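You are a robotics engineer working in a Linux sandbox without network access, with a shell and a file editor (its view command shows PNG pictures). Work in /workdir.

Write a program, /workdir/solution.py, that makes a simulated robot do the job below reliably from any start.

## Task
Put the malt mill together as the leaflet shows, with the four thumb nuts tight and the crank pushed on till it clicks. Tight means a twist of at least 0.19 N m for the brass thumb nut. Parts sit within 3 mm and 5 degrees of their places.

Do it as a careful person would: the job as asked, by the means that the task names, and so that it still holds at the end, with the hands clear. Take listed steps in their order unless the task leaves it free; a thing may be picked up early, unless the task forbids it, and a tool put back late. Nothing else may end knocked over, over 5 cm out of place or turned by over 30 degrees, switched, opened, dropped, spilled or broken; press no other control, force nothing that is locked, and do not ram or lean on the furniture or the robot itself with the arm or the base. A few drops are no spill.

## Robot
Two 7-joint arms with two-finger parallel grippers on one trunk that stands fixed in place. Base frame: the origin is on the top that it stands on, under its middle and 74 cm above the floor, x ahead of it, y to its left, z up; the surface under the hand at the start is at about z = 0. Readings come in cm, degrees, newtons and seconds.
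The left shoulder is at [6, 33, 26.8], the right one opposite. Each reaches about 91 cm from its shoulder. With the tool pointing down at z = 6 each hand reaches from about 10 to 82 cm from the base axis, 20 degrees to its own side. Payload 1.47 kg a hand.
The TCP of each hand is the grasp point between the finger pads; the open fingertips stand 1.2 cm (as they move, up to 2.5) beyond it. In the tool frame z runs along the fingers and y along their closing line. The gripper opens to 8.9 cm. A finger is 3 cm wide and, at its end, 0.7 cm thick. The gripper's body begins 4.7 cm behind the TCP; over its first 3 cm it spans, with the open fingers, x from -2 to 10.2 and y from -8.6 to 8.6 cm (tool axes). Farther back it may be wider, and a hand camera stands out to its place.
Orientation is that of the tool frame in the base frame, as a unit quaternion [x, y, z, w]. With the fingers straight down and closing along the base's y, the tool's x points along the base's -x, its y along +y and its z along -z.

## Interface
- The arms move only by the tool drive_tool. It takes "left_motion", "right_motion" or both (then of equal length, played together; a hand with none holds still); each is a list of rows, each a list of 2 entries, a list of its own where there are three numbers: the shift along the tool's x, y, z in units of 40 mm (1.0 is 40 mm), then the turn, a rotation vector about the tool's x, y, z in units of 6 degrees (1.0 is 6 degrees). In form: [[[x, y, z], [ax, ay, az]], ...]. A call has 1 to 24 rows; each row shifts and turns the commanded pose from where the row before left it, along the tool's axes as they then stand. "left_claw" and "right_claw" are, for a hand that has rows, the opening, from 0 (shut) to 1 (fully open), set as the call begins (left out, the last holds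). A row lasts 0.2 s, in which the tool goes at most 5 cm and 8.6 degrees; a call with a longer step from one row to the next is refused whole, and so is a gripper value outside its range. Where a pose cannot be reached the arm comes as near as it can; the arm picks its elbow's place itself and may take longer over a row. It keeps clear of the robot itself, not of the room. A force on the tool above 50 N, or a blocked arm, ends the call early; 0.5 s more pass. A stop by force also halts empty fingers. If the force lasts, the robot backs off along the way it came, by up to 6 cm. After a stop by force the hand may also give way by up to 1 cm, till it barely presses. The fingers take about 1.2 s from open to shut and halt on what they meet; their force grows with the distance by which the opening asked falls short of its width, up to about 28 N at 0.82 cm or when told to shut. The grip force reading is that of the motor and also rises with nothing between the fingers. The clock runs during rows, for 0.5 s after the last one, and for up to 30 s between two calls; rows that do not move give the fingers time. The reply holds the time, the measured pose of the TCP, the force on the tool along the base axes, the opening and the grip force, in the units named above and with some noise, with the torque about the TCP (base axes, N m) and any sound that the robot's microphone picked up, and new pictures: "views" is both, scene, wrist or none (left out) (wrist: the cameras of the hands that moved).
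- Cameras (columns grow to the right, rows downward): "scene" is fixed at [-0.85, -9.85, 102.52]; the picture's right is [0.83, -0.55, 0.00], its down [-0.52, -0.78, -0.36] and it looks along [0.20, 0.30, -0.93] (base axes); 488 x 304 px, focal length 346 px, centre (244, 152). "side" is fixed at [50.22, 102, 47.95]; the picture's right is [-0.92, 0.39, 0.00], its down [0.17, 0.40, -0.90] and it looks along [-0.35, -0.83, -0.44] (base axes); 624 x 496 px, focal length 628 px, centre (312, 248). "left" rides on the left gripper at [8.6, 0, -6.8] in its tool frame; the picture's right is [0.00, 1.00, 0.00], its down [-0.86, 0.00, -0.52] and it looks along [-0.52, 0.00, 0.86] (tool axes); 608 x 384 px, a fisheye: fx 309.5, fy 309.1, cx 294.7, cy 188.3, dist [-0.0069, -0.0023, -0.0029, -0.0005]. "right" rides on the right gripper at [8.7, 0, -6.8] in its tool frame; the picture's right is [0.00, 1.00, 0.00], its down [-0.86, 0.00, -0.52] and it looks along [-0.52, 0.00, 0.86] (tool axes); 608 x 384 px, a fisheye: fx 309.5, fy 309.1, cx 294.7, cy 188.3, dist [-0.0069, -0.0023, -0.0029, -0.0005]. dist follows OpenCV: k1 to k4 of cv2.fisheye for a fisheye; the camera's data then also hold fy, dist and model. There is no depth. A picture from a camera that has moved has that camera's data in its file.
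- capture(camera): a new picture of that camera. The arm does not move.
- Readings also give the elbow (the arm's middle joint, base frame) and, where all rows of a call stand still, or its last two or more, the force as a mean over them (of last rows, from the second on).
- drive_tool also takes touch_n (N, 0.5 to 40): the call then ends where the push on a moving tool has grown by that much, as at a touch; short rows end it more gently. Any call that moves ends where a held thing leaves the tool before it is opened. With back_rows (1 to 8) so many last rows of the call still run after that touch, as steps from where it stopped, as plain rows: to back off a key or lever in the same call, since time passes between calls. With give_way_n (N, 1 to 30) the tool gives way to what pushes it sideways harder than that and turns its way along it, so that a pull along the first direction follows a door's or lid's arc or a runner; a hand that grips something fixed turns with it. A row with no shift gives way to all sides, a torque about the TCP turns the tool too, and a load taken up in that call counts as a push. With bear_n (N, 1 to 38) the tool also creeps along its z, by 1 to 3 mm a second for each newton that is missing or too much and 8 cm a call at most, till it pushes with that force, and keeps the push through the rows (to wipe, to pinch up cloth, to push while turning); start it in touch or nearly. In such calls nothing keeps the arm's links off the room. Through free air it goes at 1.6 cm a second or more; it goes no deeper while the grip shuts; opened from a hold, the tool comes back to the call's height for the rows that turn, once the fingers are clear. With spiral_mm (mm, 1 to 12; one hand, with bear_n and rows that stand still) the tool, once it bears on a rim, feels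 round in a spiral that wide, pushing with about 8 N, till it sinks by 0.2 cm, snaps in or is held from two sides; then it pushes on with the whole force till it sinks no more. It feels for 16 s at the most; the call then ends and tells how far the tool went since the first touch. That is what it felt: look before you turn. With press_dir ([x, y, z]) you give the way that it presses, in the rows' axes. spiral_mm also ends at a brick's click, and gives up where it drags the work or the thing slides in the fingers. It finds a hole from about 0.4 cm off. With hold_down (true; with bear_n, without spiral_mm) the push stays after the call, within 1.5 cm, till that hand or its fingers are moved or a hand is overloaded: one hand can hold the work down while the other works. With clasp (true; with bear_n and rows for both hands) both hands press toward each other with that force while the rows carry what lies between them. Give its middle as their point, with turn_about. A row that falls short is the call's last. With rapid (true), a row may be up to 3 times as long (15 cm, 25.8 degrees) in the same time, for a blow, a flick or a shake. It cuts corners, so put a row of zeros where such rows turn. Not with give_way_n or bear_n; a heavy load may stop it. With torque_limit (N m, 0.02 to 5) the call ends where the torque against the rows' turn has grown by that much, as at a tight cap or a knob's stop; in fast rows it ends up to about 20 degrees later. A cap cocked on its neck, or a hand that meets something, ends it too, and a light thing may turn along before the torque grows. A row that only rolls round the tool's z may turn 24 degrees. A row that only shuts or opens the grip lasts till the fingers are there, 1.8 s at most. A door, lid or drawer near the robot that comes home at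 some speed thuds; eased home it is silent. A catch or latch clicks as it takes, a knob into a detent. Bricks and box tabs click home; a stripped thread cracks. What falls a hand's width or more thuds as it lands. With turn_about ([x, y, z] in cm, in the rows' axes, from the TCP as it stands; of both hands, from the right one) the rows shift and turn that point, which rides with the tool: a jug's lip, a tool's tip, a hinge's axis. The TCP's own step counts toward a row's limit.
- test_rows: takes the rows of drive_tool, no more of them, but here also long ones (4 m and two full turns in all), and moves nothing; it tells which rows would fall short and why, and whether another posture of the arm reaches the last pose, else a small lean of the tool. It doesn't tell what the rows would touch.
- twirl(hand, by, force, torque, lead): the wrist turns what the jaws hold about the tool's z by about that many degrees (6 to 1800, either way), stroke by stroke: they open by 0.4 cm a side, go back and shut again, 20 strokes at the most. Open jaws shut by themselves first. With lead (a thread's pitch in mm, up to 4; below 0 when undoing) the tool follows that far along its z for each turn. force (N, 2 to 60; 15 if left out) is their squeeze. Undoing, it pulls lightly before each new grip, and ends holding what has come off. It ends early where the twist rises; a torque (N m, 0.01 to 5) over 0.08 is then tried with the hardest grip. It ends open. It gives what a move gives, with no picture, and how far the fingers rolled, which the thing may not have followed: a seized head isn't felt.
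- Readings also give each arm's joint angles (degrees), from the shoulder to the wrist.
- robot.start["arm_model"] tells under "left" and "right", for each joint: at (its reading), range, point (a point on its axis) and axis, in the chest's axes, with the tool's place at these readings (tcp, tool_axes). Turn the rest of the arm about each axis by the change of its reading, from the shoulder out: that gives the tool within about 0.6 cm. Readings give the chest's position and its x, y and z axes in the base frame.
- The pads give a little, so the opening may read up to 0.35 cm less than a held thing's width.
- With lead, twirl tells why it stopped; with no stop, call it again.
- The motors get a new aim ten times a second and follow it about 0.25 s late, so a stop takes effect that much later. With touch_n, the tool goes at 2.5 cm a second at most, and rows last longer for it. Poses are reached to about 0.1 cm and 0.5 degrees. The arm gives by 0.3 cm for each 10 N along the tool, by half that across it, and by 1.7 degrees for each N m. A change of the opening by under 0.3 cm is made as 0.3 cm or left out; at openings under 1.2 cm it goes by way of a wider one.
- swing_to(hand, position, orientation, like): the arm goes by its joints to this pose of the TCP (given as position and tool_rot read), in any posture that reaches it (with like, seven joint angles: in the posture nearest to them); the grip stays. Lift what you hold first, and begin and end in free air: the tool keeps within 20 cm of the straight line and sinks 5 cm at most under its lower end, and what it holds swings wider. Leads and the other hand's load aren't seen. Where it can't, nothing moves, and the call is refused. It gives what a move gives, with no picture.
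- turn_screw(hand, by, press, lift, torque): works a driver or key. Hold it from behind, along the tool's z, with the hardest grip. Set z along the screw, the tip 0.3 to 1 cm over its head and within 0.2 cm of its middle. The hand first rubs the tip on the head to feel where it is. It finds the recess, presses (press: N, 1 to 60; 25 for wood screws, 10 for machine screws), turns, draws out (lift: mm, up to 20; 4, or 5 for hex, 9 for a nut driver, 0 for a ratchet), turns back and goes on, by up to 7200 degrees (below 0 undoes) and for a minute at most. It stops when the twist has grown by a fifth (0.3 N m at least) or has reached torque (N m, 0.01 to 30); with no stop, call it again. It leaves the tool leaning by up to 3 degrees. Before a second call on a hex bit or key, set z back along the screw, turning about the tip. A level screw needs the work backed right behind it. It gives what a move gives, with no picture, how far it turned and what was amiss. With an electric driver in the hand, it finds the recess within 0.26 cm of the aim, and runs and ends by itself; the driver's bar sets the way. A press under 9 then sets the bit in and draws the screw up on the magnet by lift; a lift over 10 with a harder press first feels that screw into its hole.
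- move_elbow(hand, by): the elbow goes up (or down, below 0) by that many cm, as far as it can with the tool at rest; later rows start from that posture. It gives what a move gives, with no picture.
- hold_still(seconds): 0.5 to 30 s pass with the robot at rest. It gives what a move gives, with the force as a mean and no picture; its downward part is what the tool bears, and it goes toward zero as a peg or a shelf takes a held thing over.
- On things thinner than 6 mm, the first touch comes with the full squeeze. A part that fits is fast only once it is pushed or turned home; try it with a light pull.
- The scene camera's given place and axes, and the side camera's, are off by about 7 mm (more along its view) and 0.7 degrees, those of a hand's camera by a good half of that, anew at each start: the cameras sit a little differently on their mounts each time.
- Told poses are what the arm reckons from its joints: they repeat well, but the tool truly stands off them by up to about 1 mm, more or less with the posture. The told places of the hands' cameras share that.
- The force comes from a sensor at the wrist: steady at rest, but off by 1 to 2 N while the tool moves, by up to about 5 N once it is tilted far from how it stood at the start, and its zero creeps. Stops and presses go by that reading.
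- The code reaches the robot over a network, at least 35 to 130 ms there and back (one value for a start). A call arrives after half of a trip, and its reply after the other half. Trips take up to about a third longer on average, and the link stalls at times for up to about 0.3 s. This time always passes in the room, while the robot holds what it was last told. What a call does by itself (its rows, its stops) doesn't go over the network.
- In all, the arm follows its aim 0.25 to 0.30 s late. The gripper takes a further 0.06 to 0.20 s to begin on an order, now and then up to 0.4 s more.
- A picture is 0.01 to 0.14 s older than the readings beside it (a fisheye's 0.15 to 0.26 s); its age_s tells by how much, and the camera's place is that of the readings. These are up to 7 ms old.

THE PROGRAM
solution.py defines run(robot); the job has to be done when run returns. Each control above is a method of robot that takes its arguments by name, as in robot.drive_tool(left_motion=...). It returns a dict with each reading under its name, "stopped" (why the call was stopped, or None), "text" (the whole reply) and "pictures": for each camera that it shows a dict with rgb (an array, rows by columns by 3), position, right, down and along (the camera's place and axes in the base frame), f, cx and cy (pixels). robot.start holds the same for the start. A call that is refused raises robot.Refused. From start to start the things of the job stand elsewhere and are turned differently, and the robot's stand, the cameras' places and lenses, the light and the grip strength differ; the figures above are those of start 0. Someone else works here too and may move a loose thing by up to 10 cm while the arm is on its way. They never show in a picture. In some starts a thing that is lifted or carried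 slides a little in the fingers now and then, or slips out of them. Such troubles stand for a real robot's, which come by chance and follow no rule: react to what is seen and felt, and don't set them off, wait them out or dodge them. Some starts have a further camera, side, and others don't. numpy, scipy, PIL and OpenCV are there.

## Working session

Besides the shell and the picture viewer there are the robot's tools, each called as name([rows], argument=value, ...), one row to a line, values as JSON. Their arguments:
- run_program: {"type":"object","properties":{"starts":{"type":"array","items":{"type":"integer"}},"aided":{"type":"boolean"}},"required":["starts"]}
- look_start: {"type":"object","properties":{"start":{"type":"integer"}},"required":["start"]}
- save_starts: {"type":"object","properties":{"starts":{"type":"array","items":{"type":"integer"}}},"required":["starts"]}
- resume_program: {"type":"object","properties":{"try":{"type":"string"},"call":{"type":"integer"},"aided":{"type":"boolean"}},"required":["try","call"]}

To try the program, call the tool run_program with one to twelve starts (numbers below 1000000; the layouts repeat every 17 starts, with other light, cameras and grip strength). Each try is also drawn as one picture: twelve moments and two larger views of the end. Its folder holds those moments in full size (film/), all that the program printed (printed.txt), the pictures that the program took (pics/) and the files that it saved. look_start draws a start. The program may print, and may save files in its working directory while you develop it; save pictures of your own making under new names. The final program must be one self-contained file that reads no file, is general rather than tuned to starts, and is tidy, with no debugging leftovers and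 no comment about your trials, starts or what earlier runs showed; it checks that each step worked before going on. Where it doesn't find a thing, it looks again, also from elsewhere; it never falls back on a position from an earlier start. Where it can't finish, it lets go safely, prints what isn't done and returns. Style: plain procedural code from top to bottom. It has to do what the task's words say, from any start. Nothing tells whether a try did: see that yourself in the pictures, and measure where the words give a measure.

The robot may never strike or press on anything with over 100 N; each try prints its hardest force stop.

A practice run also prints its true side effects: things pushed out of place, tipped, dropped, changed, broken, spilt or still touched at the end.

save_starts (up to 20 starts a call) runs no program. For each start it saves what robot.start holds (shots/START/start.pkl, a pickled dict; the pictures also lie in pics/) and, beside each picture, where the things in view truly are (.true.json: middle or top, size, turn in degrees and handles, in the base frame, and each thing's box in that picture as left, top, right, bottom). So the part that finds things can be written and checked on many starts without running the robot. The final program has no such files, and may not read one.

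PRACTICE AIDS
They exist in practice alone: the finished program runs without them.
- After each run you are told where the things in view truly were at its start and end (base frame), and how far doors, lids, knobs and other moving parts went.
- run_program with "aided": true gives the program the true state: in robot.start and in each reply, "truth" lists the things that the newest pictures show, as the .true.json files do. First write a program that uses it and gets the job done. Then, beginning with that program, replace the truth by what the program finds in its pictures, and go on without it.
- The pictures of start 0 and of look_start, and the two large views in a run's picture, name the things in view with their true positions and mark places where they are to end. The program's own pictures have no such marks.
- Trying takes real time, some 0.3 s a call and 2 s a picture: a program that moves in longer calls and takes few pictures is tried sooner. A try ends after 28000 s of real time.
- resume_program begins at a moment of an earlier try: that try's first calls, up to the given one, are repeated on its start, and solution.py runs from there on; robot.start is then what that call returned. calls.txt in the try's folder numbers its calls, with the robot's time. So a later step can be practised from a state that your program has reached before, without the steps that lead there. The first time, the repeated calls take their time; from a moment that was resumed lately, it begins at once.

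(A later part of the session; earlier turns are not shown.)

run_program(starts=[236,237,238,239,240,241,242,243])

```text
start 236: the program ran to its end; ended at 1240 s after 713 calls; force stops 0; side effects: none; picture: runs/032_start236/film.png
truly, at the start (base frame, cm): mill frame middle [25.8, 14.9, 7.3], turned -91.0 degrees; bronze bearing block middle [17.1, 43.1, 1.1], turned 169.0 degrees; black bearing bar middle [38.2, 20.6, 1.4], turned 173.0 degrees; bronze bearing block middle [10.2, 15.6, 1.1], turned 137.0 degrees; black bearing bar middle [27.3, 34.6, 1.4], turned -93.0 degrees; long drive roller middle [15.6, -13.8, 2.2], turned 174.0 degrees; short idler roller middle [22.6, -13.3, 2.2], turned 174.0 degrees; grain hopper middle [33.0, 47.3, 5.0], turned 161.0 degrees; brass thumb nut middle [6.2, -5.9, 0.9], turned 83.0 degrees; brass thumb nut middle [29.8, -0.2, 0.9], turned 174.0 degrees; brass thumb nut middle [22.7, 1.9, 0.9], turned 112.0 degrees; brass thumb nut middle [32.7, -11.0, 0.9], turned -164.0 degrees; red handled crank middle [41.4, -11.0, 1.2], turned -6.0 degrees; mill leaflet middle [54.1, 17.0, 13.3], turned -90.0 degrees; roller cradle middle [19.1, -12.9, 1.1], turned -96.0 degrees
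truly, at the end (base frame, cm): mill frame middle [27.1, 14.1, 7.3], turned -90.0 degrees; bronze bearing block middle [27.0, 8.1, 9.9], turned 90.0 degrees; black bearing bar middle [27.1, 20.0, 12.4], turned 90.0 degrees; bronze bearing block middle [27.1, 20.0, 9.9], turned 90.0 degrees; black bearing bar middle [27.1, 8.1, 12.4], turned -90.0 degrees; long drive roller middle [25.5, 13.0, 11.0], turned 180.0 degrees; short idler roller middle [28.7, 14.1, 11.0], turned 180.0 degrees; grain hopper middle [27.2, 14.0, 17.6], turned 90.0 degrees; brass thumb nut middle [31.9, 20.0, 13.4], turned 176.0 degrees; brass thumb nut middle [31.9, 8.0, 13.4], turned 150.0 degrees; brass thumb nut middle [22.3, 8.1, 13.4], turned 147.0 degrees; brass thumb nut middle [22.3, 20.1, 13.4], turned -157.0 degrees; red handled crank middle [25.5, 0.2, 7.3], turned 0.0 degrees; blue banded airlock middle [37.2, 70.5, 5.5], turned 90.0 degrees; red bung middle [15.7, 70.5, 1.6], turned 90.0 degrees; yellow banded airlock middle [37.2, 77.5, 5.5], turned 90.0 degrees
#713 The mill is put together.

start 237: the program ran to its end; ended at 1107 s after 625 calls; force stops 0; side effects: none; picture: runs/032_start237/film.png
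truly, at the start (base frame, cm): mill frame middle [30.1, 23.4, 7.3], turned 14.0 degrees; bronze bearing block middle [8.7, 16.4, 1.1], turned -89.0 degrees; black bearing bar middle [47.3, 30.8, 1.4], turned 178.0 degrees; bronze bearing block middle [27.8, 46.7, 1.1], turned -9.0 degrees; black bearing bar middle [31.3, 36.5, 1.4], turned -90.0 degrees; long drive roller middle [21.0, -9.9, 2.2], turned 172.0 degrees; short idler roller middle [28.1, -9.7, 2.2], turned 172.0 degrees; grain hopper middle [39.6, 52.7, 5.0], turned -95.0 degrees; brass thumb nut middle [32.4, 8.2, 0.9], turned 26.0 degrees; brass thumb nut middle [5.3, 10.3, 0.9], turned -70.0 degrees; brass thumb nut middle [8.7, 22.9, 0.9], turned -58.0 degrees; brass thumb nut middle [26.8, 7.5, 0.9], turned 27.0 degrees; red handled crank middle [42.4, 5.1, 1.2], turned 19.0 degrees; mill leaflet middle [60.1, 10.4, 13.3], turned -89.0 degrees; red banded airlock middle [42.2, 68.5, 5.5], turned 90.0 degrees; white airlock bell middle [34.7, 68.5, 2.1], turned 90.0 degrees
truly, at the end (base frame, cm): mill frame middle [32.1, 22.0, 7.3], turned -78.0 degrees; bronze bearing block middle [30.9, 27.8, 9.9], turned 102.0 degrees; black bearing bar middle [30.9, 27.8, 12.4], turned -78.0 degrees; bronze bearing block middle [33.3, 16.2, 9.9], turned -78.0 degrees; black bearing bar middle [33.4, 16.1, 12.4], turned -78.0 degrees; long drive roller middle [30.8, 20.6, 11.0], turned -168.0 degrees; short idler roller middle [33.7, 22.5, 11.0], turned -168.0 degrees; grain hopper middle [32.1, 22.0, 17.6], turned 102.0 degrees; brass thumb nut middle [28.6, 15.1, 13.4], turned 9.0 degrees; brass thumb nut middle [26.1, 26.9, 13.4], turned -116.0 degrees; brass thumb nut middle [35.6, 28.8, 13.4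], turned -46.0 degrees; brass thumb nut middle [38.0, 17.1, 13.4], turned 35.0 degrees; red handled crank middle [33.4, 8.1, 7.3], turned -172.0 degrees; red bung middle [20.7, 75.5, 1.6], turned 90.0 degrees; yellow bung middle [20.7, 68.5, 1.6], turned 90.0 degrees; yellow dust cap middle [28.0, 75.5, 0.6], turned 90.0 degrees
#222 Mishap: the nut is not where it was
#625 The mill is put together.

start 238: the program ran to its end; ended at 1187 s after 686 calls; force stops 0; side effects: none; picture: runs/032_start238/film.png
truly, at the start (base frame, cm): mill frame middle [33.3, 16.6, 7.3], turned 94.0 degrees; bronze bearing block middle [20.6, 33.4, 1.1], turned -56.0 degrees; black bearing bar middle [36.3, 33.8, 1.4], turned 90.0 degrees; bronze bearing block middle [17.9, 45.5, 1.1], turned 85.0 degrees; black bearing bar middle [36.1, 38.5, 1.4], turned -100.0 degrees; long drive roller middle [21.9, -10.5, 2.2], turned 169.0 degrees; short idler roller middle [29.0, -10.7, 2.2], turned 169.0 degrees; grain hopper middle [40.4, 54.5, 5.0], turned 32.0 degrees; brass thumb nut middle [5.9, -7.8, 0.9], turned 116.0 degrees; brass thumb nut middle [10.0, 16.8, 0.9], turned -28.0 degrees; brass thumb nut middle [5.8, 10.8, 0.9], turned -66.0 degrees; brass thumb nut middle [17.0, 7.4, 0.9], turned 160.0 degrees; red handled crank middle [41.3, -3.8, 1.2], turned -25.0 degrees; mill leaflet middle [59.1, 22.0, 13.3], turned -90.0 degrees; red banded airlock middle [42.2, 68.5, 5.5], turned 90.0 degrees; roller cradle middle [25.5, -10.0, 1.1], turned -101.0 degrees
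truly, at the end (base frame, cm): mill frame middle [29.0, 15.1, 7.3], turned -60.0 degrees; bronze bearing block middle [26.1, 20.3, 9.9], turned -60.0 degrees; black bearing bar middle [26.0, 20.3, 12.4], turned 120.0 degrees; bronze bearing block middle [32.0, 9.8, 9.9], turned 120.0 degrees; black bearing bar middle [32.0, 9.8, 12.4], turned -60.0 degrees; long drive roller middle [28.2, 13.3, 11.0], turned -150.0 degrees; short idler roller middle [30.4, 15.9, 11.0], turned -150.0 degrees; grain hopper middle [29.0, 15.0, 17.6], turned 120.0 degrees; brass thumb nut middle [30.2, 22.7, 13.4], turned 118.0 degrees; brass thumb nut middle [27.8, 7.5, 13.4], turned -146.0 degrees; brass thumb nut middle [36.1, 12.2, 13.4], turned -145.0 degrees; brass thumb nut middle [21.9, 17.9, 13.4], turned 137.0 degrees; red handled crank middle [34.7, 2.3, 7.3], turned 30.0 degrees; yellow bung middle [20.7, 68.5, 1.6], turned 90.0 degrees; blue dust cap middle [28.0, 68.5, 0.6], turned 90.0 degrees; white airlock bell middle [34.7, 75.5, 2.1], turned 90.0 degrees
#686 The mill is put together.

start 239: the program ran to its end; ended at 1184 s after 679 calls; force stops 0; side effects: none; picture: runs/032_start239/film.png
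truly, at the start (base frame, cm): mill frame middle [27.8, 21.1, 7.3], turned 3.0 degrees; bronze bearing block middle [9.2, 12.5, 1.1], turned -33.0 degrees; black bearing bar middle [39.3, 8.0, 1.4], turned 87.0 degrees; bronze bearing block middle [42.6, 28.6, 1.1], turned -8.0 degrees; black bearing bar middle [39.7, 40.0, 1.4], turned -66.0 degrees; long drive roller middle [17.9, -5.7, 2.2], turned -167.0 degrees; short idler roller middle [24.4, -2.9, 2.2], turned -167.0 degrees; grain hopper middle [42.4, 52.2, 5.0], turned -1.0 degrees; brass thumb nut middle [43.7, 16.2, 0.9], turned -84.0 degrees; brass thumb nut middle [23.5, 33.8, 0.9], turned 90.0 degrees; brass thumb nut middle [8.1, 24.7, 0.9], turned 27.0 degrees; brass thumb nut middle [30.3, 35.9, 0.9], turned -126.0 degrees; red handled crank middle [36.0, -10.0, 1.2], turned 9.0 degrees; red banded airlock middle [42.2, 68.5, 5.5], turned 90.0 degrees; white airlock bell middle [34.7, 68.5, 2.1], turned 90.0 degrees; mill leaflet middle [59.0, 20.8, 13.3], turned -89.0 degrees
truly, at the end (base frame, cm): mill frame middle [30.2, 19.1, 7.3], turned -84.0 degrees; bronze bearing block middle [30.9, 13.1, 9.9], turned -84.0 degrees; black bearing bar middle [29.7, 25.0, 12.4], turned 95.0 degrees; bronze bearing block middle [29.7, 25.0, 9.9], turned -84.0 degrees; black bearing bar middle [30.9, 13.1, 12.4], turned -84.0 degrees; long drive roller middle [28.8, 17.8, 11.0], turned -174.0 degrees; short idler roller middle [31.9, 19.2, 11.0], turned 6.0 degrees; grain hopper middle [30.2, 19.0, 17.6], turned -84.0 degrees; brass thumb nut middle [24.8, 24.6, 13.4], turned -161.0 degrees; brass thumb nut middle [26.0, 12.6, 13.4], turned 8.0 degrees; brass thumb nut middle [34.4, 25.5, 13.4],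 turned 34.0 degrees; brass thumb nut middle [35.6, 13.6, 13.4], turned -173.0 degrees; red handled crank middle [30.2, 5.1, 7.3], turned 7.0 degrees; yellow dust cap middle [28.0, 75.5, 0.6], turned 90.0 degrees; blue dust cap middle [28.0, 68.5, 0.6], turned 90.0 degrees; white airlock bell middle [34.7, 75.5, 2.1], turned 90.0 degrees
#145 Mishap: the bar is not where it was
#679 The mill is put together.

start 240: the program ran to its end; ended at 1312 s after 726 calls; force stops 0; side effects: none; picture: runs/032_start240/film.png
truly, at the start (base frame, cm): mill frame middle [22.4, 28.0, 7.3], turned -85.0 degrees; bronze bearing block middle [13.6, 40.1, 1.1], turned -88.0 degrees; black bearing bar middle [32.6, 40.0, 1.4], turned -86.0 degrees; bronze bearing block middle [33.6, 46.3, 1.1], turned -93.0 degrees; black bearing bar middle [42.3, 58.3, 1.4], turned 166.0 degrees; long drive roller middle [19.6, -3.7, 2.2], turned -175.0 degrees; short idler roller middle [26.5, -1.9, 2.2], turned -175.0 degrees; grain hopper middle [19.3, 58.0, 5.0], turned -14.0 degrees; brass thumb nut middle [7.6, 23.1, 0.9], turned -161.0 degrees; brass thumb nut middle [29.9, 15.4, 0.9], turned 59.0 degrees; brass thumb nut middle [10.4, 0.6, 0.9], turned -173.0 degrees; brass thumb nut middle [37.0, 26.1, 0.9], turned 178.0 degrees; red handled crank middle [40.1, 6.8, 1.2], turned 20.0 degrees; mill leaflet middle [58.8, 26.3, 13.3], turned -87.0 degrees; roller cradle middle [22.9, -2.2, 1.1], turned -85.0 degrees; red banded airlock middle [42.2, 73.5, 5.5], turned 90.0 degrees
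truly, at the end (base frame, cm): mill frame middle [28.0, 19.0, 7.3], turned -42.0 degrees; bronze bearing block middle [23.6, 23.1, 9.9], turned -42.0 degrees; black bearing bar middle [23.6, 23.1, 12.4], turned -42.0 degrees; bronze bearing block middle [32.5, 15.1, 9.9], turned 138.0 degrees; black bearing bar middle [32.6, 15.1, 12.4], turned 138.0 degrees; long drive roller middle [27.8, 17.2, 11.0], turned -132.0 degrees; short idler roller middle [29.2, 20.3, 11.0], turned -132.0 degrees; grain hopper middle [28.1, 19.0, 17.6], turned -42.0 degrees; brass thumb nut middle [29.3, 11.5, 13.4], turned 95.0 degrees; brass thumb nut middle [20.4, 19.5, 13.4], turned 86.0 degrees; brass thumb nut middle [26.8, 26.6, 13.4], turned 118.0 degrees; brass thumb nut middle [35.7, 18.6, 13.4], turned 107.0 degrees; red handled crank middle [37.3, 8.7, 7.3], turned -132.0 degrees; yellow bung middle [20.7, 73.5, 1.6], turned 90.0 degrees; red bung middle [20.7, 80.5, 1.6], turned 90.0 degrees; blue dust cap middle [28.0, 73.5, 0.6], turned 90.0 degrees
#85 Mishap: the block has slipped out of the fingers
#101 Mishap: the block is not where it was
#726 The mill is put together.

start 241: the program ran to its end; ended at 1206 s after 718 calls; force stops 0; side effects: none; picture: runs/032_start241/film.png
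truly, at the start (base frame, cm): mill frame middle [18.4, 19.1, 7.3], turned 93.0 degrees; bronze bearing block middle [23.7, 40.8, 1.1], turned 50.0 degrees; black bearing bar middle [33.7, 28.5, 1.4], turned -123.0 degrees; bronze bearing block middle [42.6, 32.9, 1.1], turned -177.0 degrees; black bearing bar middle [40.1, 16.1, 1.4], turned -62.0 degrees; long drive roller middle [21.6, -8.0, 2.2], turned -178.0 degrees; short idler roller middle [28.5, -6.6, 2.2], turned -178.0 degrees; grain hopper middle [30.0, 53.9, 5.0], turned -178.0 degrees; brass thumb nut middle [43.5, 22.7, 0.9], turned -11.0 degrees; brass thumb nut middle [37.0, 37.1, 0.9], turned -95.0 degrees; brass thumb nut middle [12.6, 4.6, 0.9], turned 84.0 degrees; brass thumb nut middle [29.4, 7.4, 0.9], turned -82.0 degrees; red handled crank middle [38.9, 1.8, 1.2], turned -2.0 degrees; red banded airlock middle [42.2, 68.5, 5.5], turned 90.0 degrees; white airlock bell middle [34.7, 68.5, 2.1], turned 90.0 degrees; roller cradle middle [24.9, -6.7, 1.1], turned -88.0 degrees
truly, at the end (base frame, cm): mill frame middle [27.1, 15.0, 7.3], turned -61.0 degrees; bronze bearing block middle [30.2, 9.8, 9.9], turned 119.0 degrees; black bearing bar middle [30.1, 9.9, 12.4], turned -61.0 degrees; bronze bearing block middle [24.2, 20.3, 9.9], turned 120.0 degrees; black bearing bar middle [24.2, 20.3, 12.4], turned -60.0 degrees; long drive roller middle [26.3, 13.4, 11.0], turned -150.0 degrees; short idler roller middle [28.5, 15.9, 11.0], turned -150.0 degrees; grain hopper middle [27.2, 15.0, 17.6], turned 121.0 degrees; brass thumb nut middle [25.9, 7.5, 13.4], turned -116.0 degrees; brass thumb nut middle [28.3, 22.6, 13.4], turned -155.0 degrees; brass thumb nut middle [34.2, 12.2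, 13.4], turned -30.0 degrees; brass thumb nut middle [20.0, 17.9, 13.4], turned -76.0 degrees; red handled crank middle [32.7, 2.3, 7.3], turned -152.0 degrees; red bung middle [20.7, 75.5, 1.6], turned 90.0 degrees; yellow bung middle [20.7, 68.5, 1.6], turned 90.0 degrees; blue bung middle [20.7, 82.5, 1.6], turned 90.0 degrees
#718 The mill is put together.

start 242: the program ran to its end; ended at 1593 s after 853 calls; force stops 0; side effects: none; picture: runs/032_start242/film.png
truly, at the start (base frame, cm): mill frame middle [28.5, 20.1, 7.3], turned -93.0 degrees; bronze bearing block middle [6.5, 19.6, 1.1], turned -142.0 degrees; black bearing bar middle [36.9, 36.1, 1.4], turned -46.0 degrees; bronze bearing block middle [20.9, 38.3, 1.1], turned 25.0 degrees; black bearing bar middle [42.5, 10.0, 1.4], turned -31.0 degrees; long drive roller middle [18.2, -10.6, 2.2], turned -170.0 degrees; short idler roller middle [24.9, -8.2, 2.2], turned -170.0 degrees; grain hopper middle [34.3, 55.3, 5.0], turned 155.0 degrees; brass thumb nut middle [15.0, 25.2, 0.9], turned 175.0 degrees; brass thumb nut middle [44.2, 26.5, 0.9], turned -106.0 degrees; brass thumb nut middle [51.8, -3.8, 0.9], turned 4.0 degrees; brass thumb nut middle [12.6, 5.1, 0.9], turned -86.0 degrees; red handled crank middle [35.3, -9.3, 1.2], turned -2.0 degrees; red banded airlock middle [42.2, 68.5, 5.5], turned 90.0 degrees; white airlock bell middle [34.7, 68.5, 2.1], turned 90.0 degrees; blue banded airlock middle [42.2, 75.5, 5.5], turned 90.0 degrees
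truly, at the end (base frame, cm): mill frame middle [29.1, 15.1, 7.3], turned -60.0 degrees; bronze bearing block middle [32.1, 10.0, 9.9], turned 120.0 degrees; black bearing bar middle [26.2, 20.4, 12.4], turned -60.0 degrees; bronze bearing block middle [26.2, 20.4, 9.9], turned -60.0 degrees; black bearing bar middle [32.2, 9.9, 12.4], turned -60.0 degrees; long drive roller middle [28.3, 13.5, 11.0], turned -150.0 degrees; short idler roller middle [30.5, 15.9, 11.0], turned -150.0 degrees; grain hopper middle [29.1, 15.1, 17.6], turned 120.0 degrees; brass thumb nut middle [30.3, 22.7, 13.4], turned 145.0 degrees; brass thumb nut middle [36.2, 12.3, 13.4], turned -99.0 degrees; brass thumb nut middle [27.9, 7.5, 13.4], turned -70.0 degrees; brass thumb nut middle [21.9, 17.9, 13.4], turned -112.0 degrees; red handled crank middle [34.7, 2.4, 7.3], turned -151.0 degrees; yellow dust cap middle [28.0, 75.5, 0.6], turned 90.0 degrees; blue dust cap middle [28.0, 68.5, 0.6], turned 90.0 degrees; white airlock bell middle [34.7, 75.5, 2.1], turned 90.0 degrees
#62 Mishap: the block has slipped out of the fingers
#163 Mishap: the block has slipped out of the fingers
#315 Mishap: the bar has slipped out of the fingers
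#334 Mishap: the fingers cannot get round the bar on its side
#853 The mill is put together.

start 243: the program ran to its end; ended at 1127 s after 653 calls; force stops 0; side effects: none; picture: runs/032_start243/film.png
truly, at the start (base frame, cm): mill frame middle [25.5, 13.3, 7.3], turned -174.0 degrees; bronze bearing block middle [29.3, 29.8, 1.1], turned -5.0 degrees; black bearing bar middle [42.1, 17.8, 1.4], turned -171.0 degrees; bronze bearing block middle [33.5, 39.9, 1.1], turned -89.0 degrees; black bearing bar middle [41.8, 51.5, 1.4], turned -1.0 degrees; long drive roller middle [21.0, -9.4, 2.2], turned -167.0 degrees; short idler roller middle [27.6, -6.7, 2.2], turned -167.0 degrees; grain hopper middle [29.0, 54.1, 5.0], turned -118.0 degrees; brass thumb nut middle [20.3, 35.4, 0.9], turned -107.0 degrees; brass thumb nut middle [12.3, 19.7, 0.9], turned -63.0 degrees; brass thumb nut middle [40.7, 6.7, 0.9], turned 167.0 degrees; brass thumb nut middle [7.7, -0.3, 0.9], turned -142.0 degrees; red handled crank middle [40.0, -3.0, 1.2], turned 4.0 degrees; mill leaflet middle [56.5, 15.9, 13.3], turned -90.0 degrees; roller cradle middle [24.1, -7.5, 1.1], turned -77.0 degrees; red banded airlock middle [42.2, 68.5, 5.5], turned 90.0 degrees
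truly, at the end (base frame, cm): mill frame middle [28.1, 16.0, 7.3], turned -60.0 degrees; bronze bearing block middle [25.0, 21.2, 9.9], turned 120.0 degrees; black bearing bar middle [25.0, 21.2, 12.4], turned 120.0 degrees; bronze bearing block middle [31.1, 10.8, 9.9], turned -60.0 degrees; black bearing bar middle [31.1, 10.8, 12.4], turned -60.0 degrees; long drive roller middle [27.2, 14.3, 11.0], turned -150.0 degrees; short idler roller middle [29.4, 16.8, 11.0], turned -150.0 degrees; grain hopper middle [28.0, 15.9, 17.6], turned -59.0 degrees; brass thumb nut middle [27.0, 8.4, 13.4], turned 163.0 degrees; brass thumb nut middle [35.2, 13.3, 13.4], turned 86.0 degrees; brass thumb nut middle [20.9, 18.8, 13.4], turned -158.0 degrees; brass thumb nut middle [29.2, 23.6, 13.4], turned -111.0 degrees; red handled crank middle [33.7, 3.2, 7.3], turned 60.0 degrees; yellow bung middle [20.7, 68.5, 1.6], turned 90.0 degrees; white airlock bell middle [34.7, 75.5, 2.1], turned 90.0 degrees; white airlock bell middle [34.7, 68.5, 2.1], turned 90.0 degrees
#653 The mill is put together.
```

```bash
cd /workdir && cp -r src /tmp/src_032 && for s in 236 237 238 239 240 241 242 243; do echo "== $s"; grep twisted runs/032_start$s/trace.txt | awk '{printf "%s ", $4}'; echo; sed -n '/STEP hang_crank/,$p' runs/032_start$s/trace.txt | cut -c1-200; done
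```

```text
== 236
0.36 0.38 0.36 0.03 0.36 
 701  1217 STEP hang_crank 
 701  1217   path left 0.80 2 0.0s
 701  1217   path left 1.80 2 0.0s
 712  1237   path right 0.80 1 0.0s
 713  1240 PRINT The mill is put together.
== 237
0.38 0.38 0.41 0.34 
 610  1078 STEP hang_crank 
 610  1078   path right 0.80 4 0.4s
 610  1078   path right 1.80 4 0.6s
 622  1100   path left 0.80 2 0.0s
 625  1107 PRINT The mill is put together.
== 238
0.03 0.03 0.02 0.02 0.36 0.03 0.36 0.03 0.03 0.35 0.03 0.04 0.41 
 674  1165 STEP hang_crank 
 674  1165   path left 0.80 2 0.0s
 685  1184   path right 0.80 1 0.0s
 686  1187 PRINT The mill is put together.
== 239
0.04 0.04 0.03 0.36 0.35 0.38 0.04 0.03 0.03 0.41 
 669  1164 STEP hang_crank 
 669  1164   path left 0.80 1 0.0s
 678  1181   path right 0.80 1 0.0s
 679  1184 PRINT The mill is put together.
== 240
0.37 0.34 0.42 0.39 
 714  1288 STEP hang_crank 
 714  1288   path right 0.80 2 0.1s
 724  1307   path left 0.80 2 0.1s
 726  1312 PRINT The mill is put together.
== 241
0.03 0.03 0.03 0.02 0.36 0.03 0.03 0.04 0.35 0.03 0.02 0.02 0.41 0.40 
 707  1184 STEP hang_crank 
 707  1184   path left 0.80 1 0.0s
 717  1204   path right 0.80 1 0.0s
 718  1206 PRINT The mill is put together.
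== 242
0.03 0.02 0.36 0.37 0.03 0.04 0.34 0.42 
 841  1572 STEP hang_crank 
 841  1572   path left 0.80 2 0.0s
 852  1590   path right 0.80 1 0.0s
 853  1593 PRINT The mill is put together.
== 243
0.39 0.39 0.36 0.04 0.03 0.04 0.37 
 642  1107 STEP hang_crank 
 642  1107   path left 0.80 2 0.0s
 652  1125   path right 0.80 1 0.0s
 653  1127 PRINT The mill is put together.
```

View /workdir/runs/032_start242/film.png

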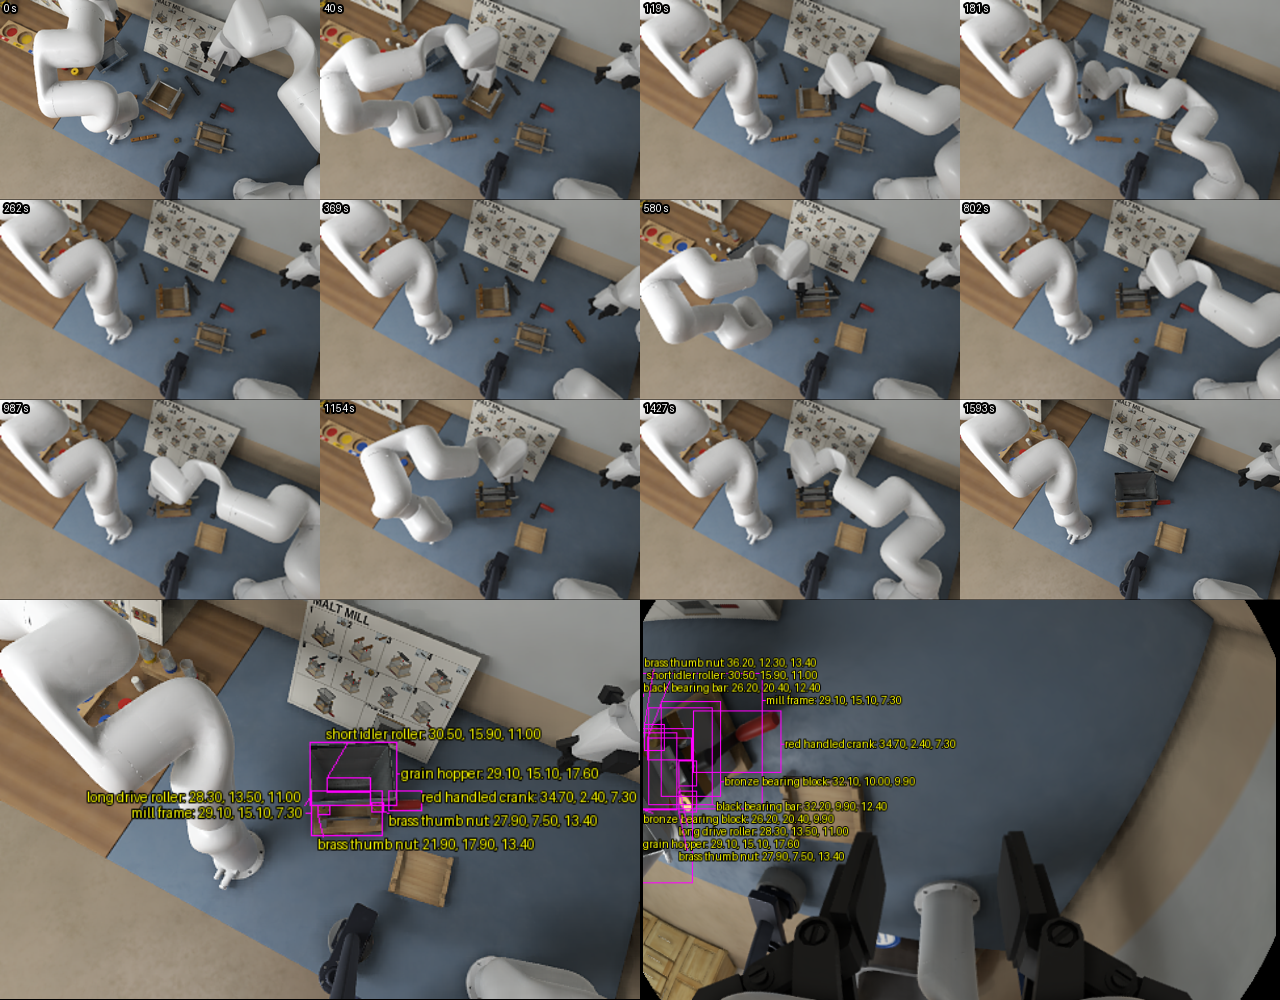

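```bash
cd /workdir && wc -l src/*.py && cat src/a_geometry.py src/b_parts.py
```

```text
  185 src/a_geometry.py
  135 src/b_parts.py
  129 src/c_arm.py
  240 src/d_motion.py
  196 src/e_sight.py
  400 src/f_find.py
  384 src/g_handle.py
  326 src/h_build.py
 1995 total
"""Assemble the malt mill. Lengths are in cm, angles in degrees, poses are 4 x 4 matrices."""
import itertools

import cv2
import numpy as np
from scipy.spatial import ConvexHull
from scipy.spatial.transform import Rotation

HANDS = ('left', 'right')
OTHER = {'left': 'right', 'right': 'left'}


class Stuck(Exception):
    """A step that cannot be carried on with as it stands."""


# ---------------------------------------------------------------- poses

def rot(axis, angle):
    """Rotation matrices about the x, y or z axis (0, 1, 2), for one angle or an array of them."""
    angle = np.radians(np.asarray(angle, float))
    j, k = (axis + 1) % 3, (axis + 2) % 3
    R = np.zeros(angle.shape + (3, 3))
    R[..., axis, axis] = 1
    R[..., j, j] = R[..., k, k] = np.cos(angle)
    R[..., k, j] = np.sin(angle)
    R[..., j, k] = -R[..., k, j]
    return R


def pose(position=(0, 0, 0), R=np.eye(3)):
    T = np.eye(4)
    T[:3, :3], T[:3, 3] = R, position
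    return T


def shift(x=0.0, y=0.0, z=0.0):
    return pose((x, y, z))


def turn(axis, angle):
    return pose(R=rot(axis, angle))


def twist(v):
    """The pose that shifts by v[:3] and turns by the rotation vector v[3:]."""
    return pose(v[:3], Rotation.from_rotvec(v[3:], degrees=True).as_matrix())


def untwist(T):
    return np.r_[T[:3, 3], Rotation.from_matrix(T[:3, :3]).as_rotvec(degrees=True)]


def inv(T):
    return pose(-T[:3, :3].T @ T[:3, 3], T[:3, :3].T)


def carry(T, points):
    return np.asarray(points, float) @ T[:3, :3].T + T[:3, 3]


def norm(v):
    return np.linalg.norm(v, axis=-1)


def unit(v):
    return v / (norm(v)[..., None] + 1e-12)


def wrap(angle, period=360):
    return (angle + period / 2) % period - period / 2


def yaw_of(T):
    return np.degrees(np.arctan2(T[1, 0], T[0, 0]))


def apart(A, B):
    """The distance and the angle between two poses."""
    v = untwist(inv(A) @ B)
    return norm(v[:3]), norm(v[3:])


def between(A, B, share):
    return A @ twist(untwist(inv(A) @ B) * share)


DOWN = turn(1, 180)


# ---------------------------------------------------------------- convex solids and their edges
# A solid is ten planes (outward normal, offset); an edge sample is a point, a direction and a
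# radius, which is not zero where the edge is the outline of a round rod.

def solid(planes):
    planes = np.array(planes, float)
    planes /= norm(planes[:, :3])[:, None]
    return np.concatenate([planes, planes])[:10]


def box(xs, ys, zs):
    return solid([[*(sign * np.eye(3)[axis]), sign * span[sign > 0]]
                  for axis, span in enumerate((xs, ys, zs)) for sign in (-1, 1)])


def hull(points):
    faces = np.unique(ConvexHull(points).equations.round(4) + 0.0, axis=0) * (1, 1, 1, -1)
    return solid([*faces, *box(*zip(np.min(points, 0), np.max(points, 0)))])


def cross_axes(direction):
    u = unit(np.cross(direction, np.eye(3)[np.argmin(abs(direction))]))
    return u, np.cross(direction, u)


def rod(a, b, radius):
    a, b = np.array(a, float), np.array(b, float)
    along = unit(b - a)
    u, v = cross_axes(along)
    sides = [u * np.cos(t) + v * np.sin(t) for t in np.arange(8) * np.pi / 4]
    return solid([[*-along, -along @ a], [*along, along @ b]] + [[*n, n @ a + 0.96 * radius] for n in sides])


def moved(T, solids):
    normals = solids[..., :3] @ T[:3, :3].T
    return np.concatenate([normals, (solids[..., 3] + normals @ T[:3, 3])[..., None]], -1)


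def distance_to(solids, points):
    """For every point and solid, a lower bound of the distance; negative inside."""
    listed = np.asarray(points, np.float32).reshape(-1, 3)
    planes = solids.astype(np.float32)
    result = listed @ planes[:, 0, :3].T - planes[:, 0, 3]
    for k in range(1, 10):
        np.maximum(result, listed @ planes[:, k, :3].T - planes[:, k, 3], out=result)
    return result.reshape(np.shape(points)[:-1] + (len(solids),))


def hidden(solids, eye, points, slack=0.06):
    """Which points have a solid between them and the eye."""
    rays = (points - eye).astype(np.float32)
    enter, leave = np.zeros((len(rays), len(solids)), np.float32), np.ones((len(rays), len(solids)), np.float32)
    for planes in solids.astype(np.float32).transpose(1, 0, 2):
        rate = rays @ planes[:, :3].T + 1e-12
        share = (planes[:, 3] - slack - planes[:, :3] @ eye.astype(np.float32)) / rate
        np.maximum(enter, share, out=enter, where=rate < 0)
        np.minimum(leave, share, out=leave, where=rate > 0)
    return (enter < leave).any(1)


def line(a, b, radius=0.0, step=0.3):
    a, b = np.array(a, float), np.array(b, float)
    count = max(1, int(norm(b - a) / step))
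    points = a + np.outer((np.arange(count) + 0.5) / count, b - a)
    return np.c_[points, np.tile([*unit(b - a), radius], (count, 1))]


def barrel(a, b, radius, step=0.3):
    return np.concatenate([line(a, b, radius, step), line(a, b, -radius, step)])


def ring(centre, axis, radius, count=16):
    u, v = cross_axes(np.eye(3)[axis])
    t = (np.arange(count)[:, None] + 0.5) * 2 * np.pi / count
    return np.c_[centre + radius * (u * np.cos(t) + v * np.sin(t)), v * np.cos(t) - u * np.sin(t), np.zeros(count)]


def rectangle(xs, ys, z, step=0.3):
    corners = [(xs[0], ys[0], z), (xs[1], ys[0], z), (xs[1], ys[1], z), (xs[0], ys[1], z)]
    return np.concatenate([line(corners[k - 1], corners[k], step=step) for k in range(4)])


def moved_edges(T, edges):
    return np.c_[carry(T, edges[:, :3]), edges[:, 3:6] @ T[:3, :3].T, edges[:, 6]]


def balls_along(a, b, radius):
    count = int(norm(np.subtract(b, a)) / radius) + 2
    return np.c_[np.linspace(a, b, count), np.full(count, radius)]


def both(half, middle=0.0):
    return middle - half, middle + half


# ---------------------------------------------------------------- the parts
# Each part is described in its own frame: z is up when it lies on the mat as delivered. The mill's
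# x runs along the rollers towards the crank and its label faces -y.

PLATE_X, STUD_Y, SEAT_Y = 6.0, 4.8, 1.6
BASE_TOP, PLATE_TOP, BLOCK_TOP, BAR_TOP, THREAD_TOP, STUD_TOP = 2.0, 8.8, 11.0, 12.6, 13.1, 14.6
AXIS_Z, SHAFT_END, CRANK_THROW = 11.0, 11.2, 7.4
SIDES = (-1, 1)
ROLLERS, FIXTURES = ('idler', 'drive'), ('cradle', 'leaflet')


def shape(solids, edges, balls, rest=0.0):
    """Solids for sight lines and clearance, visible edges, covering balls, and the origin's height on the mat."""
    return {'solids': np.array(solids), 'edges': np.concatenate(edges), 'balls': np.concatenate(balls), 'rest': rest}


def frame_shape():
    slabs = [(both(8.5), both(7.5), (0, BASE_TOP))] + [(both(0.8, s * PLATE_X), both(6.2), (BASE_TOP, PLATE_TOP)) for s in SIDES]
    rods = ([((sx * PLATE_X, sy * STUD_Y, PLATE_TOP), (sx * PLATE_X, sy * STUD_Y, STUD_TOP), 0.3) for sx in SIDES for sy in SIDES]
            + [((-5.2, s * 5.4, 7.1), (5.2, s * 5.4, 7.1), 0.4) for s in SIDES])
    return shape([box(*slab) for slab in slabs] + [rod(*r) for r in rods],
                 [rectangle(xs, ys, zs[1]) for xs, ys, zs in slabs]
                 + [line((x, y, zs[0]), (x, y, zs[1])) for xs, ys, zs in slabs[1:] for x in xs for y in ys],
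                 [balls_along((-7.6, y, 1), (7.6, y, 1), 1.05) for y in (-6.6, -2.2, 2.2, 6.6)]
                 + [balls_along((s * 7.6, -6.6, 1), (s * 7.6, 6.6, 1), 1.05) for s in SIDES]
                 + [balls_along((s * PLATE_X, -5, z), (s * PLATE_X, 5, z), 1.6) for s in SIDES for z in (5, 8, 13)])


def beam_edges(height, notched):
    """The edges of a bearing block or bar; its two seats are cut into the face at the height given."""
    spans = [(-6.2, -SEAT_Y - 0.53), (0.53 - SEAT_Y, SEAT_Y - 0.53), (SEAT_Y + 0.53, 6.2)]
    arcs = np.concatenate([ring((sx * 0.8, sy * SEAT_Y, notched), 0, 0.53, 14) for sx in SIDES for sy in SIDES])
    return ([rectangle(both(0.8), span, notched, 0.25) for span in spans] + [rectangle(both(0.8), both(6.2), height - notched, 0.25)]
            + [line((sx * 0.8, sy * 6.2, 0), (sx * 0.8, sy * 6.2, height), step=0.25) for sx in SIDES for sy in SIDES]
            + [ring((0, s * STUD_Y, z), 2, 0.36, 12) for s in SIDES for z in (0, height)]
            + [arcs[abs(arcs[:, 2] - height / 2) < height / 2]])


def roller_shape(end):
    return shape([rod((-5, 0, 0), (5, 0, 0), 1.5), rod((-8.8, 0, 0), (end, 0, 0), 0.5)],
                 [barrel((-5, 0, 0), (5, 0, 0), 1.5), barrel((-8.7, 0, 0), (-5, 0, 0), 0.5), barrel((5, 0, 0), (end - 0.1, 0, 0), 0.5)]
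                 + [ring((5 * s, 0, 0), 0, 1.5, 24) for s in SIDES] + [ring((x, 0, 0), 0, 0.45, 10) for x in (-8.8, end)],
                 [balls_along((-8.4, 0, 0), (end - 0.4, 0, 0), 0.55), balls_along((-3.8, 0, 0), (3.8, 0, 0), 1.55)], rest=1.5)


def cradle_shape():
    rails = [(both(0.5, s * 5.9), span, (0.4, 2.3)) for s in SIDES for span in ((-6, -4.1), (-2.9, 2.9), (4.1, 6))]
    return shape([box(both(6.4), both(6), (0, 0.4))] + [box(*rail) for rail in rails],
                 [rectangle(both(6.4), both(6), 0.4)] + [rectangle(xs, ys, 2.3) for xs, ys, _ in rails], [np.zeros((0, 4))])


def hopper_shape():
    levels = [(5.0, 2.6, 0.0), (5.0, 2.6, 2.6), (8.5, 6.4, 8.4), (8.5, 6.4, 10.0)]
    corners = [(-1, -1), (1, -1), (1, 1), (-1, 1)]
    walls = [hull([(sx * (x - inset), sy * (y - inset), z) for x, y, z in levels[k:k + 2] for sx, sy in (corners[c - 1], corners[c])
                   for inset in (0, 0.2)]) for k in range(3) for c in range(4)]
    creases = [line(*[(sx * x, sy * y, z) for x, y, z in levels[k:k + 2]], step=0.4) for k in range(3) for sx, sy in corners]
    outlines = [rectangle(both(x), both(y), z, 0.4) for x, y, z in levels + [(4.85, 2.45, 2.6), (8.35, 6.25, 8.4), (8.33, 6.24, 10.0)]]
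    tabs = [(both(1, s * PLATE_X), both(2.6)) for s in SIDES]
    return shape(walls + [box(*tab, (0, 0.25)) for tab in tabs],
                 creases + outlines + [rectangle(*tab, 0.25) for tab in tabs] + [ring((s * PLATE_X, 0, 0.25), 2, 0.4, 12) for s in SIDES],
                 [balls_along((-6, y, 1), (6, y, 1), 1.05) for y in (-1.6, 0, 1.6)]
                 + [balls_along(*[(sx * x, sy * y, z) for sx, sy in (corners[c - 1], corners[c])], 1.3)
                    for x, y, z in ((4.8, 2.5, 4), (6.1, 3.9, 6.2), (7.4, 5.3, 8.8)) for c in range(4)])


def crank_shape():
    """The origin is the mouth of the bore; x runs out along the handle and y along the arm."""
    hub, handle = ((0.05, 0, 0), (2.33, 0, 0), 1.19), ((3.1, CRANK_THROW, 0), (8.6, CRANK_THROW, 0), 1.21)
    rails = ([barrel((x, 1.2, z), (x, 8.05, z), 0.155) for x in (1.59, 2.03) for z in both(0.7)]
             + [barrel((x, 8.2, -0.7), (x, 8.2, 0.7), 0.155) for x in (1.59, 2.03)])
    return shape([rod(*hub), rod((2.6, CRANK_THROW, 0), (8.9, CRANK_THROW, 0), 1.21), box((1.43, 2.19), (0.7, 8.36), both(0.85))],
                 [barrel(*hub, step=0.2), barrel(*handle), *rails, ring((0, 0, 0), 0, 1.09, 28), ring((2.38, 0, 0), 0, 1.09, 28),
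                  ring((9.26, CRANK_THROW, 0), 0, 0.89, 20)],
                 [[(1.2, 0, 0, 1.4)], balls_along((2, 1, 0), (2, 7.6, 0), 0.95),
                  balls_along((3.3, CRANK_THROW, 0), (8.2, CRANK_THROW, 0), 1.25)], rest=1.2)


def leaflet_shape():
    """The origin is the middle of the sheet's lower edge; it leans back along x."""
    sheet = [(0, -21, 0), (0, 21, 0), (13.2, 21, 26.5), (13.2, -21, 26.5)]
    return shape([hull(sheet + [(19.3, -21, 0), (19.3, 21, 0)])],
                 [line(sheet[k - 1], sheet[k], step=0.7) for k in range(4)], [np.zeros((0, 4))])


SHAPES = {
    'frame': frame_shape(),
    'block': shape([box(both(0.8), both(6.2), (0, 2.2))], beam_edges(2.2, 2.2), [balls_along((0, -5.3, 1.1), (0, 5.3, 1.1), 1.15)]),
    'bar': shape([box(both(0.8), both(6.2), (0, 1.6)), rod((0, 0, 1.6), (0, 0, 2.8), 0.25)],
                 beam_edges(1.6, 0.0) + [barrel((0, 0, 1.6), (0, 0, 2.8), 0.25, 0.2)], [balls_along((0, -5.4, 0.9), (0, 5.4, 0.9), 0.95)]),
    'idler': roller_shape(8.8),
    'drive': roller_shape(SHAFT_END),
    'nut': shape([rod((0, 0, 0.55), (0, 0, 1.7), 1.3), rod((0, 0, 0), (0, 0, 0.55), 0.8)],
                 [ring((0, 0, 1.7), 2, 1.222, 32), ring((0, 0, 1.7), 2, 0.31, 12), ring((0, 0, 0.6), 2, 1.265, 24),
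                  barrel((0, 0, 0.65), (0, 0, 1.6), 1.28, 0.2), ring((0, 0, 0), 2, 0.77, 20), ring((0, 0, 0), 2, 0.35, 12),
                  barrel((0, 0, 0.05), (0, 0, 0.46), 0.8, 0.2)], [[(0, 0, 1.2, 1.25)]]),
    'hopper': hopper_shape(),
    'crank': crank_shape(),
    'cradle': cradle_shape(),
    'leaflet': leaflet_shape(),
}

# The other ways in which a part can come to rest: its name, the turn that lays it so, the spot and the
# width at which it is then gripped (always across y), and how it is to be laid next to get it upright.
FALLEN = {
    'tipped nut': ('nut', turn(1, 50), (0, 0, 1.1), 2.6, 'nut'),
    'nut on its rim': ('nut', turn(1, 90), (0, 0, 1.1), 2.6, 'nut'),
    'overturned nut': ('nut', turn(1, 180), (0, 0, 1.1), 2.6, 'nut on its rim'),
    'block on end': ('block', turn(2, 90) @ turn(0, 90), (0, 3.2, 1.1), 1.6, 'block'),
    'block on its side': ('block', turn(2, 90) @ turn(1, 90), (0, 3.2, 1.1), 2.2, 'block on end'),
    'overturned block': ('block', turn(2, 90) @ turn(1, 180), (0, 3.2, 1.1), 1.6, 'block on end'),
    'bar on end': ('bar', turn(2, 90) @ turn(0, 90), (0, 3.2, 0.8), 1.6, 'bar'),
    'bar on its side': ('bar', turn(2, 90) @ turn(1, 90), (0, 3.6, 0.8), 1.6, 'bar on end'),
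    'hopper on its side': ('hopper', turn(2, 90) @ turn(0, 65.7), (8.4, 0, 9.3), 0.3, 'hopper'),
    'hopper on end': ('hopper', turn(1, 80), (0, 6.3, 9.3), 0.3, 'hopper'),
    'overturned hopper': ('hopper', turn(1, 180), (0, 0, 1.0), 5.2, 'hopper on end'),
    'overturned crank': ('crank', turn(0, 180), None, 2.4, None),
}


def tilted(own, tilt):
    edges = moved_edges(tilt, own['edges'])
    bottom = (edges[:, 2] - abs(edges[:, 6]) * norm(edges[:, 3:5])).min()
    return shape(moved(tilt, own['solids']), [edges], [np.c_[carry(tilt, own['balls'][:, :3]), own['balls'][:, 3]]], -bottom)


SHAPES.update({kind: tilted(SHAPES[name], tilt) for kind, (name, tilt, *_) in FALLEN.items()})

# The walls, the shelf, the camera mast and the feet of the two arms.
ROOM = np.array([box((-99, 99), (-99, -52), (0, 200)), box((64, 99), (-99, 199), (0, 200)), box((-99, -9), (-99, -5), (0, 200)),
                 rod((0, 0, 0), (0, 0, 4.3), 4.8), rod((0, 0, 4), (0, 0, 8.5), 3.9), box((-11, 6.2), both(2.6), (8, 10.8)),
                 rod((0, 0, 10), (-27, -2, 108), 1.9)]
                + [rod((6, y, 0), (6, y, 1.1), 6.5) for y in (-33, 33)] + [box((-4.5, 2), both(2.5, y), (0, 6)) for y in (-33, 33)])
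```

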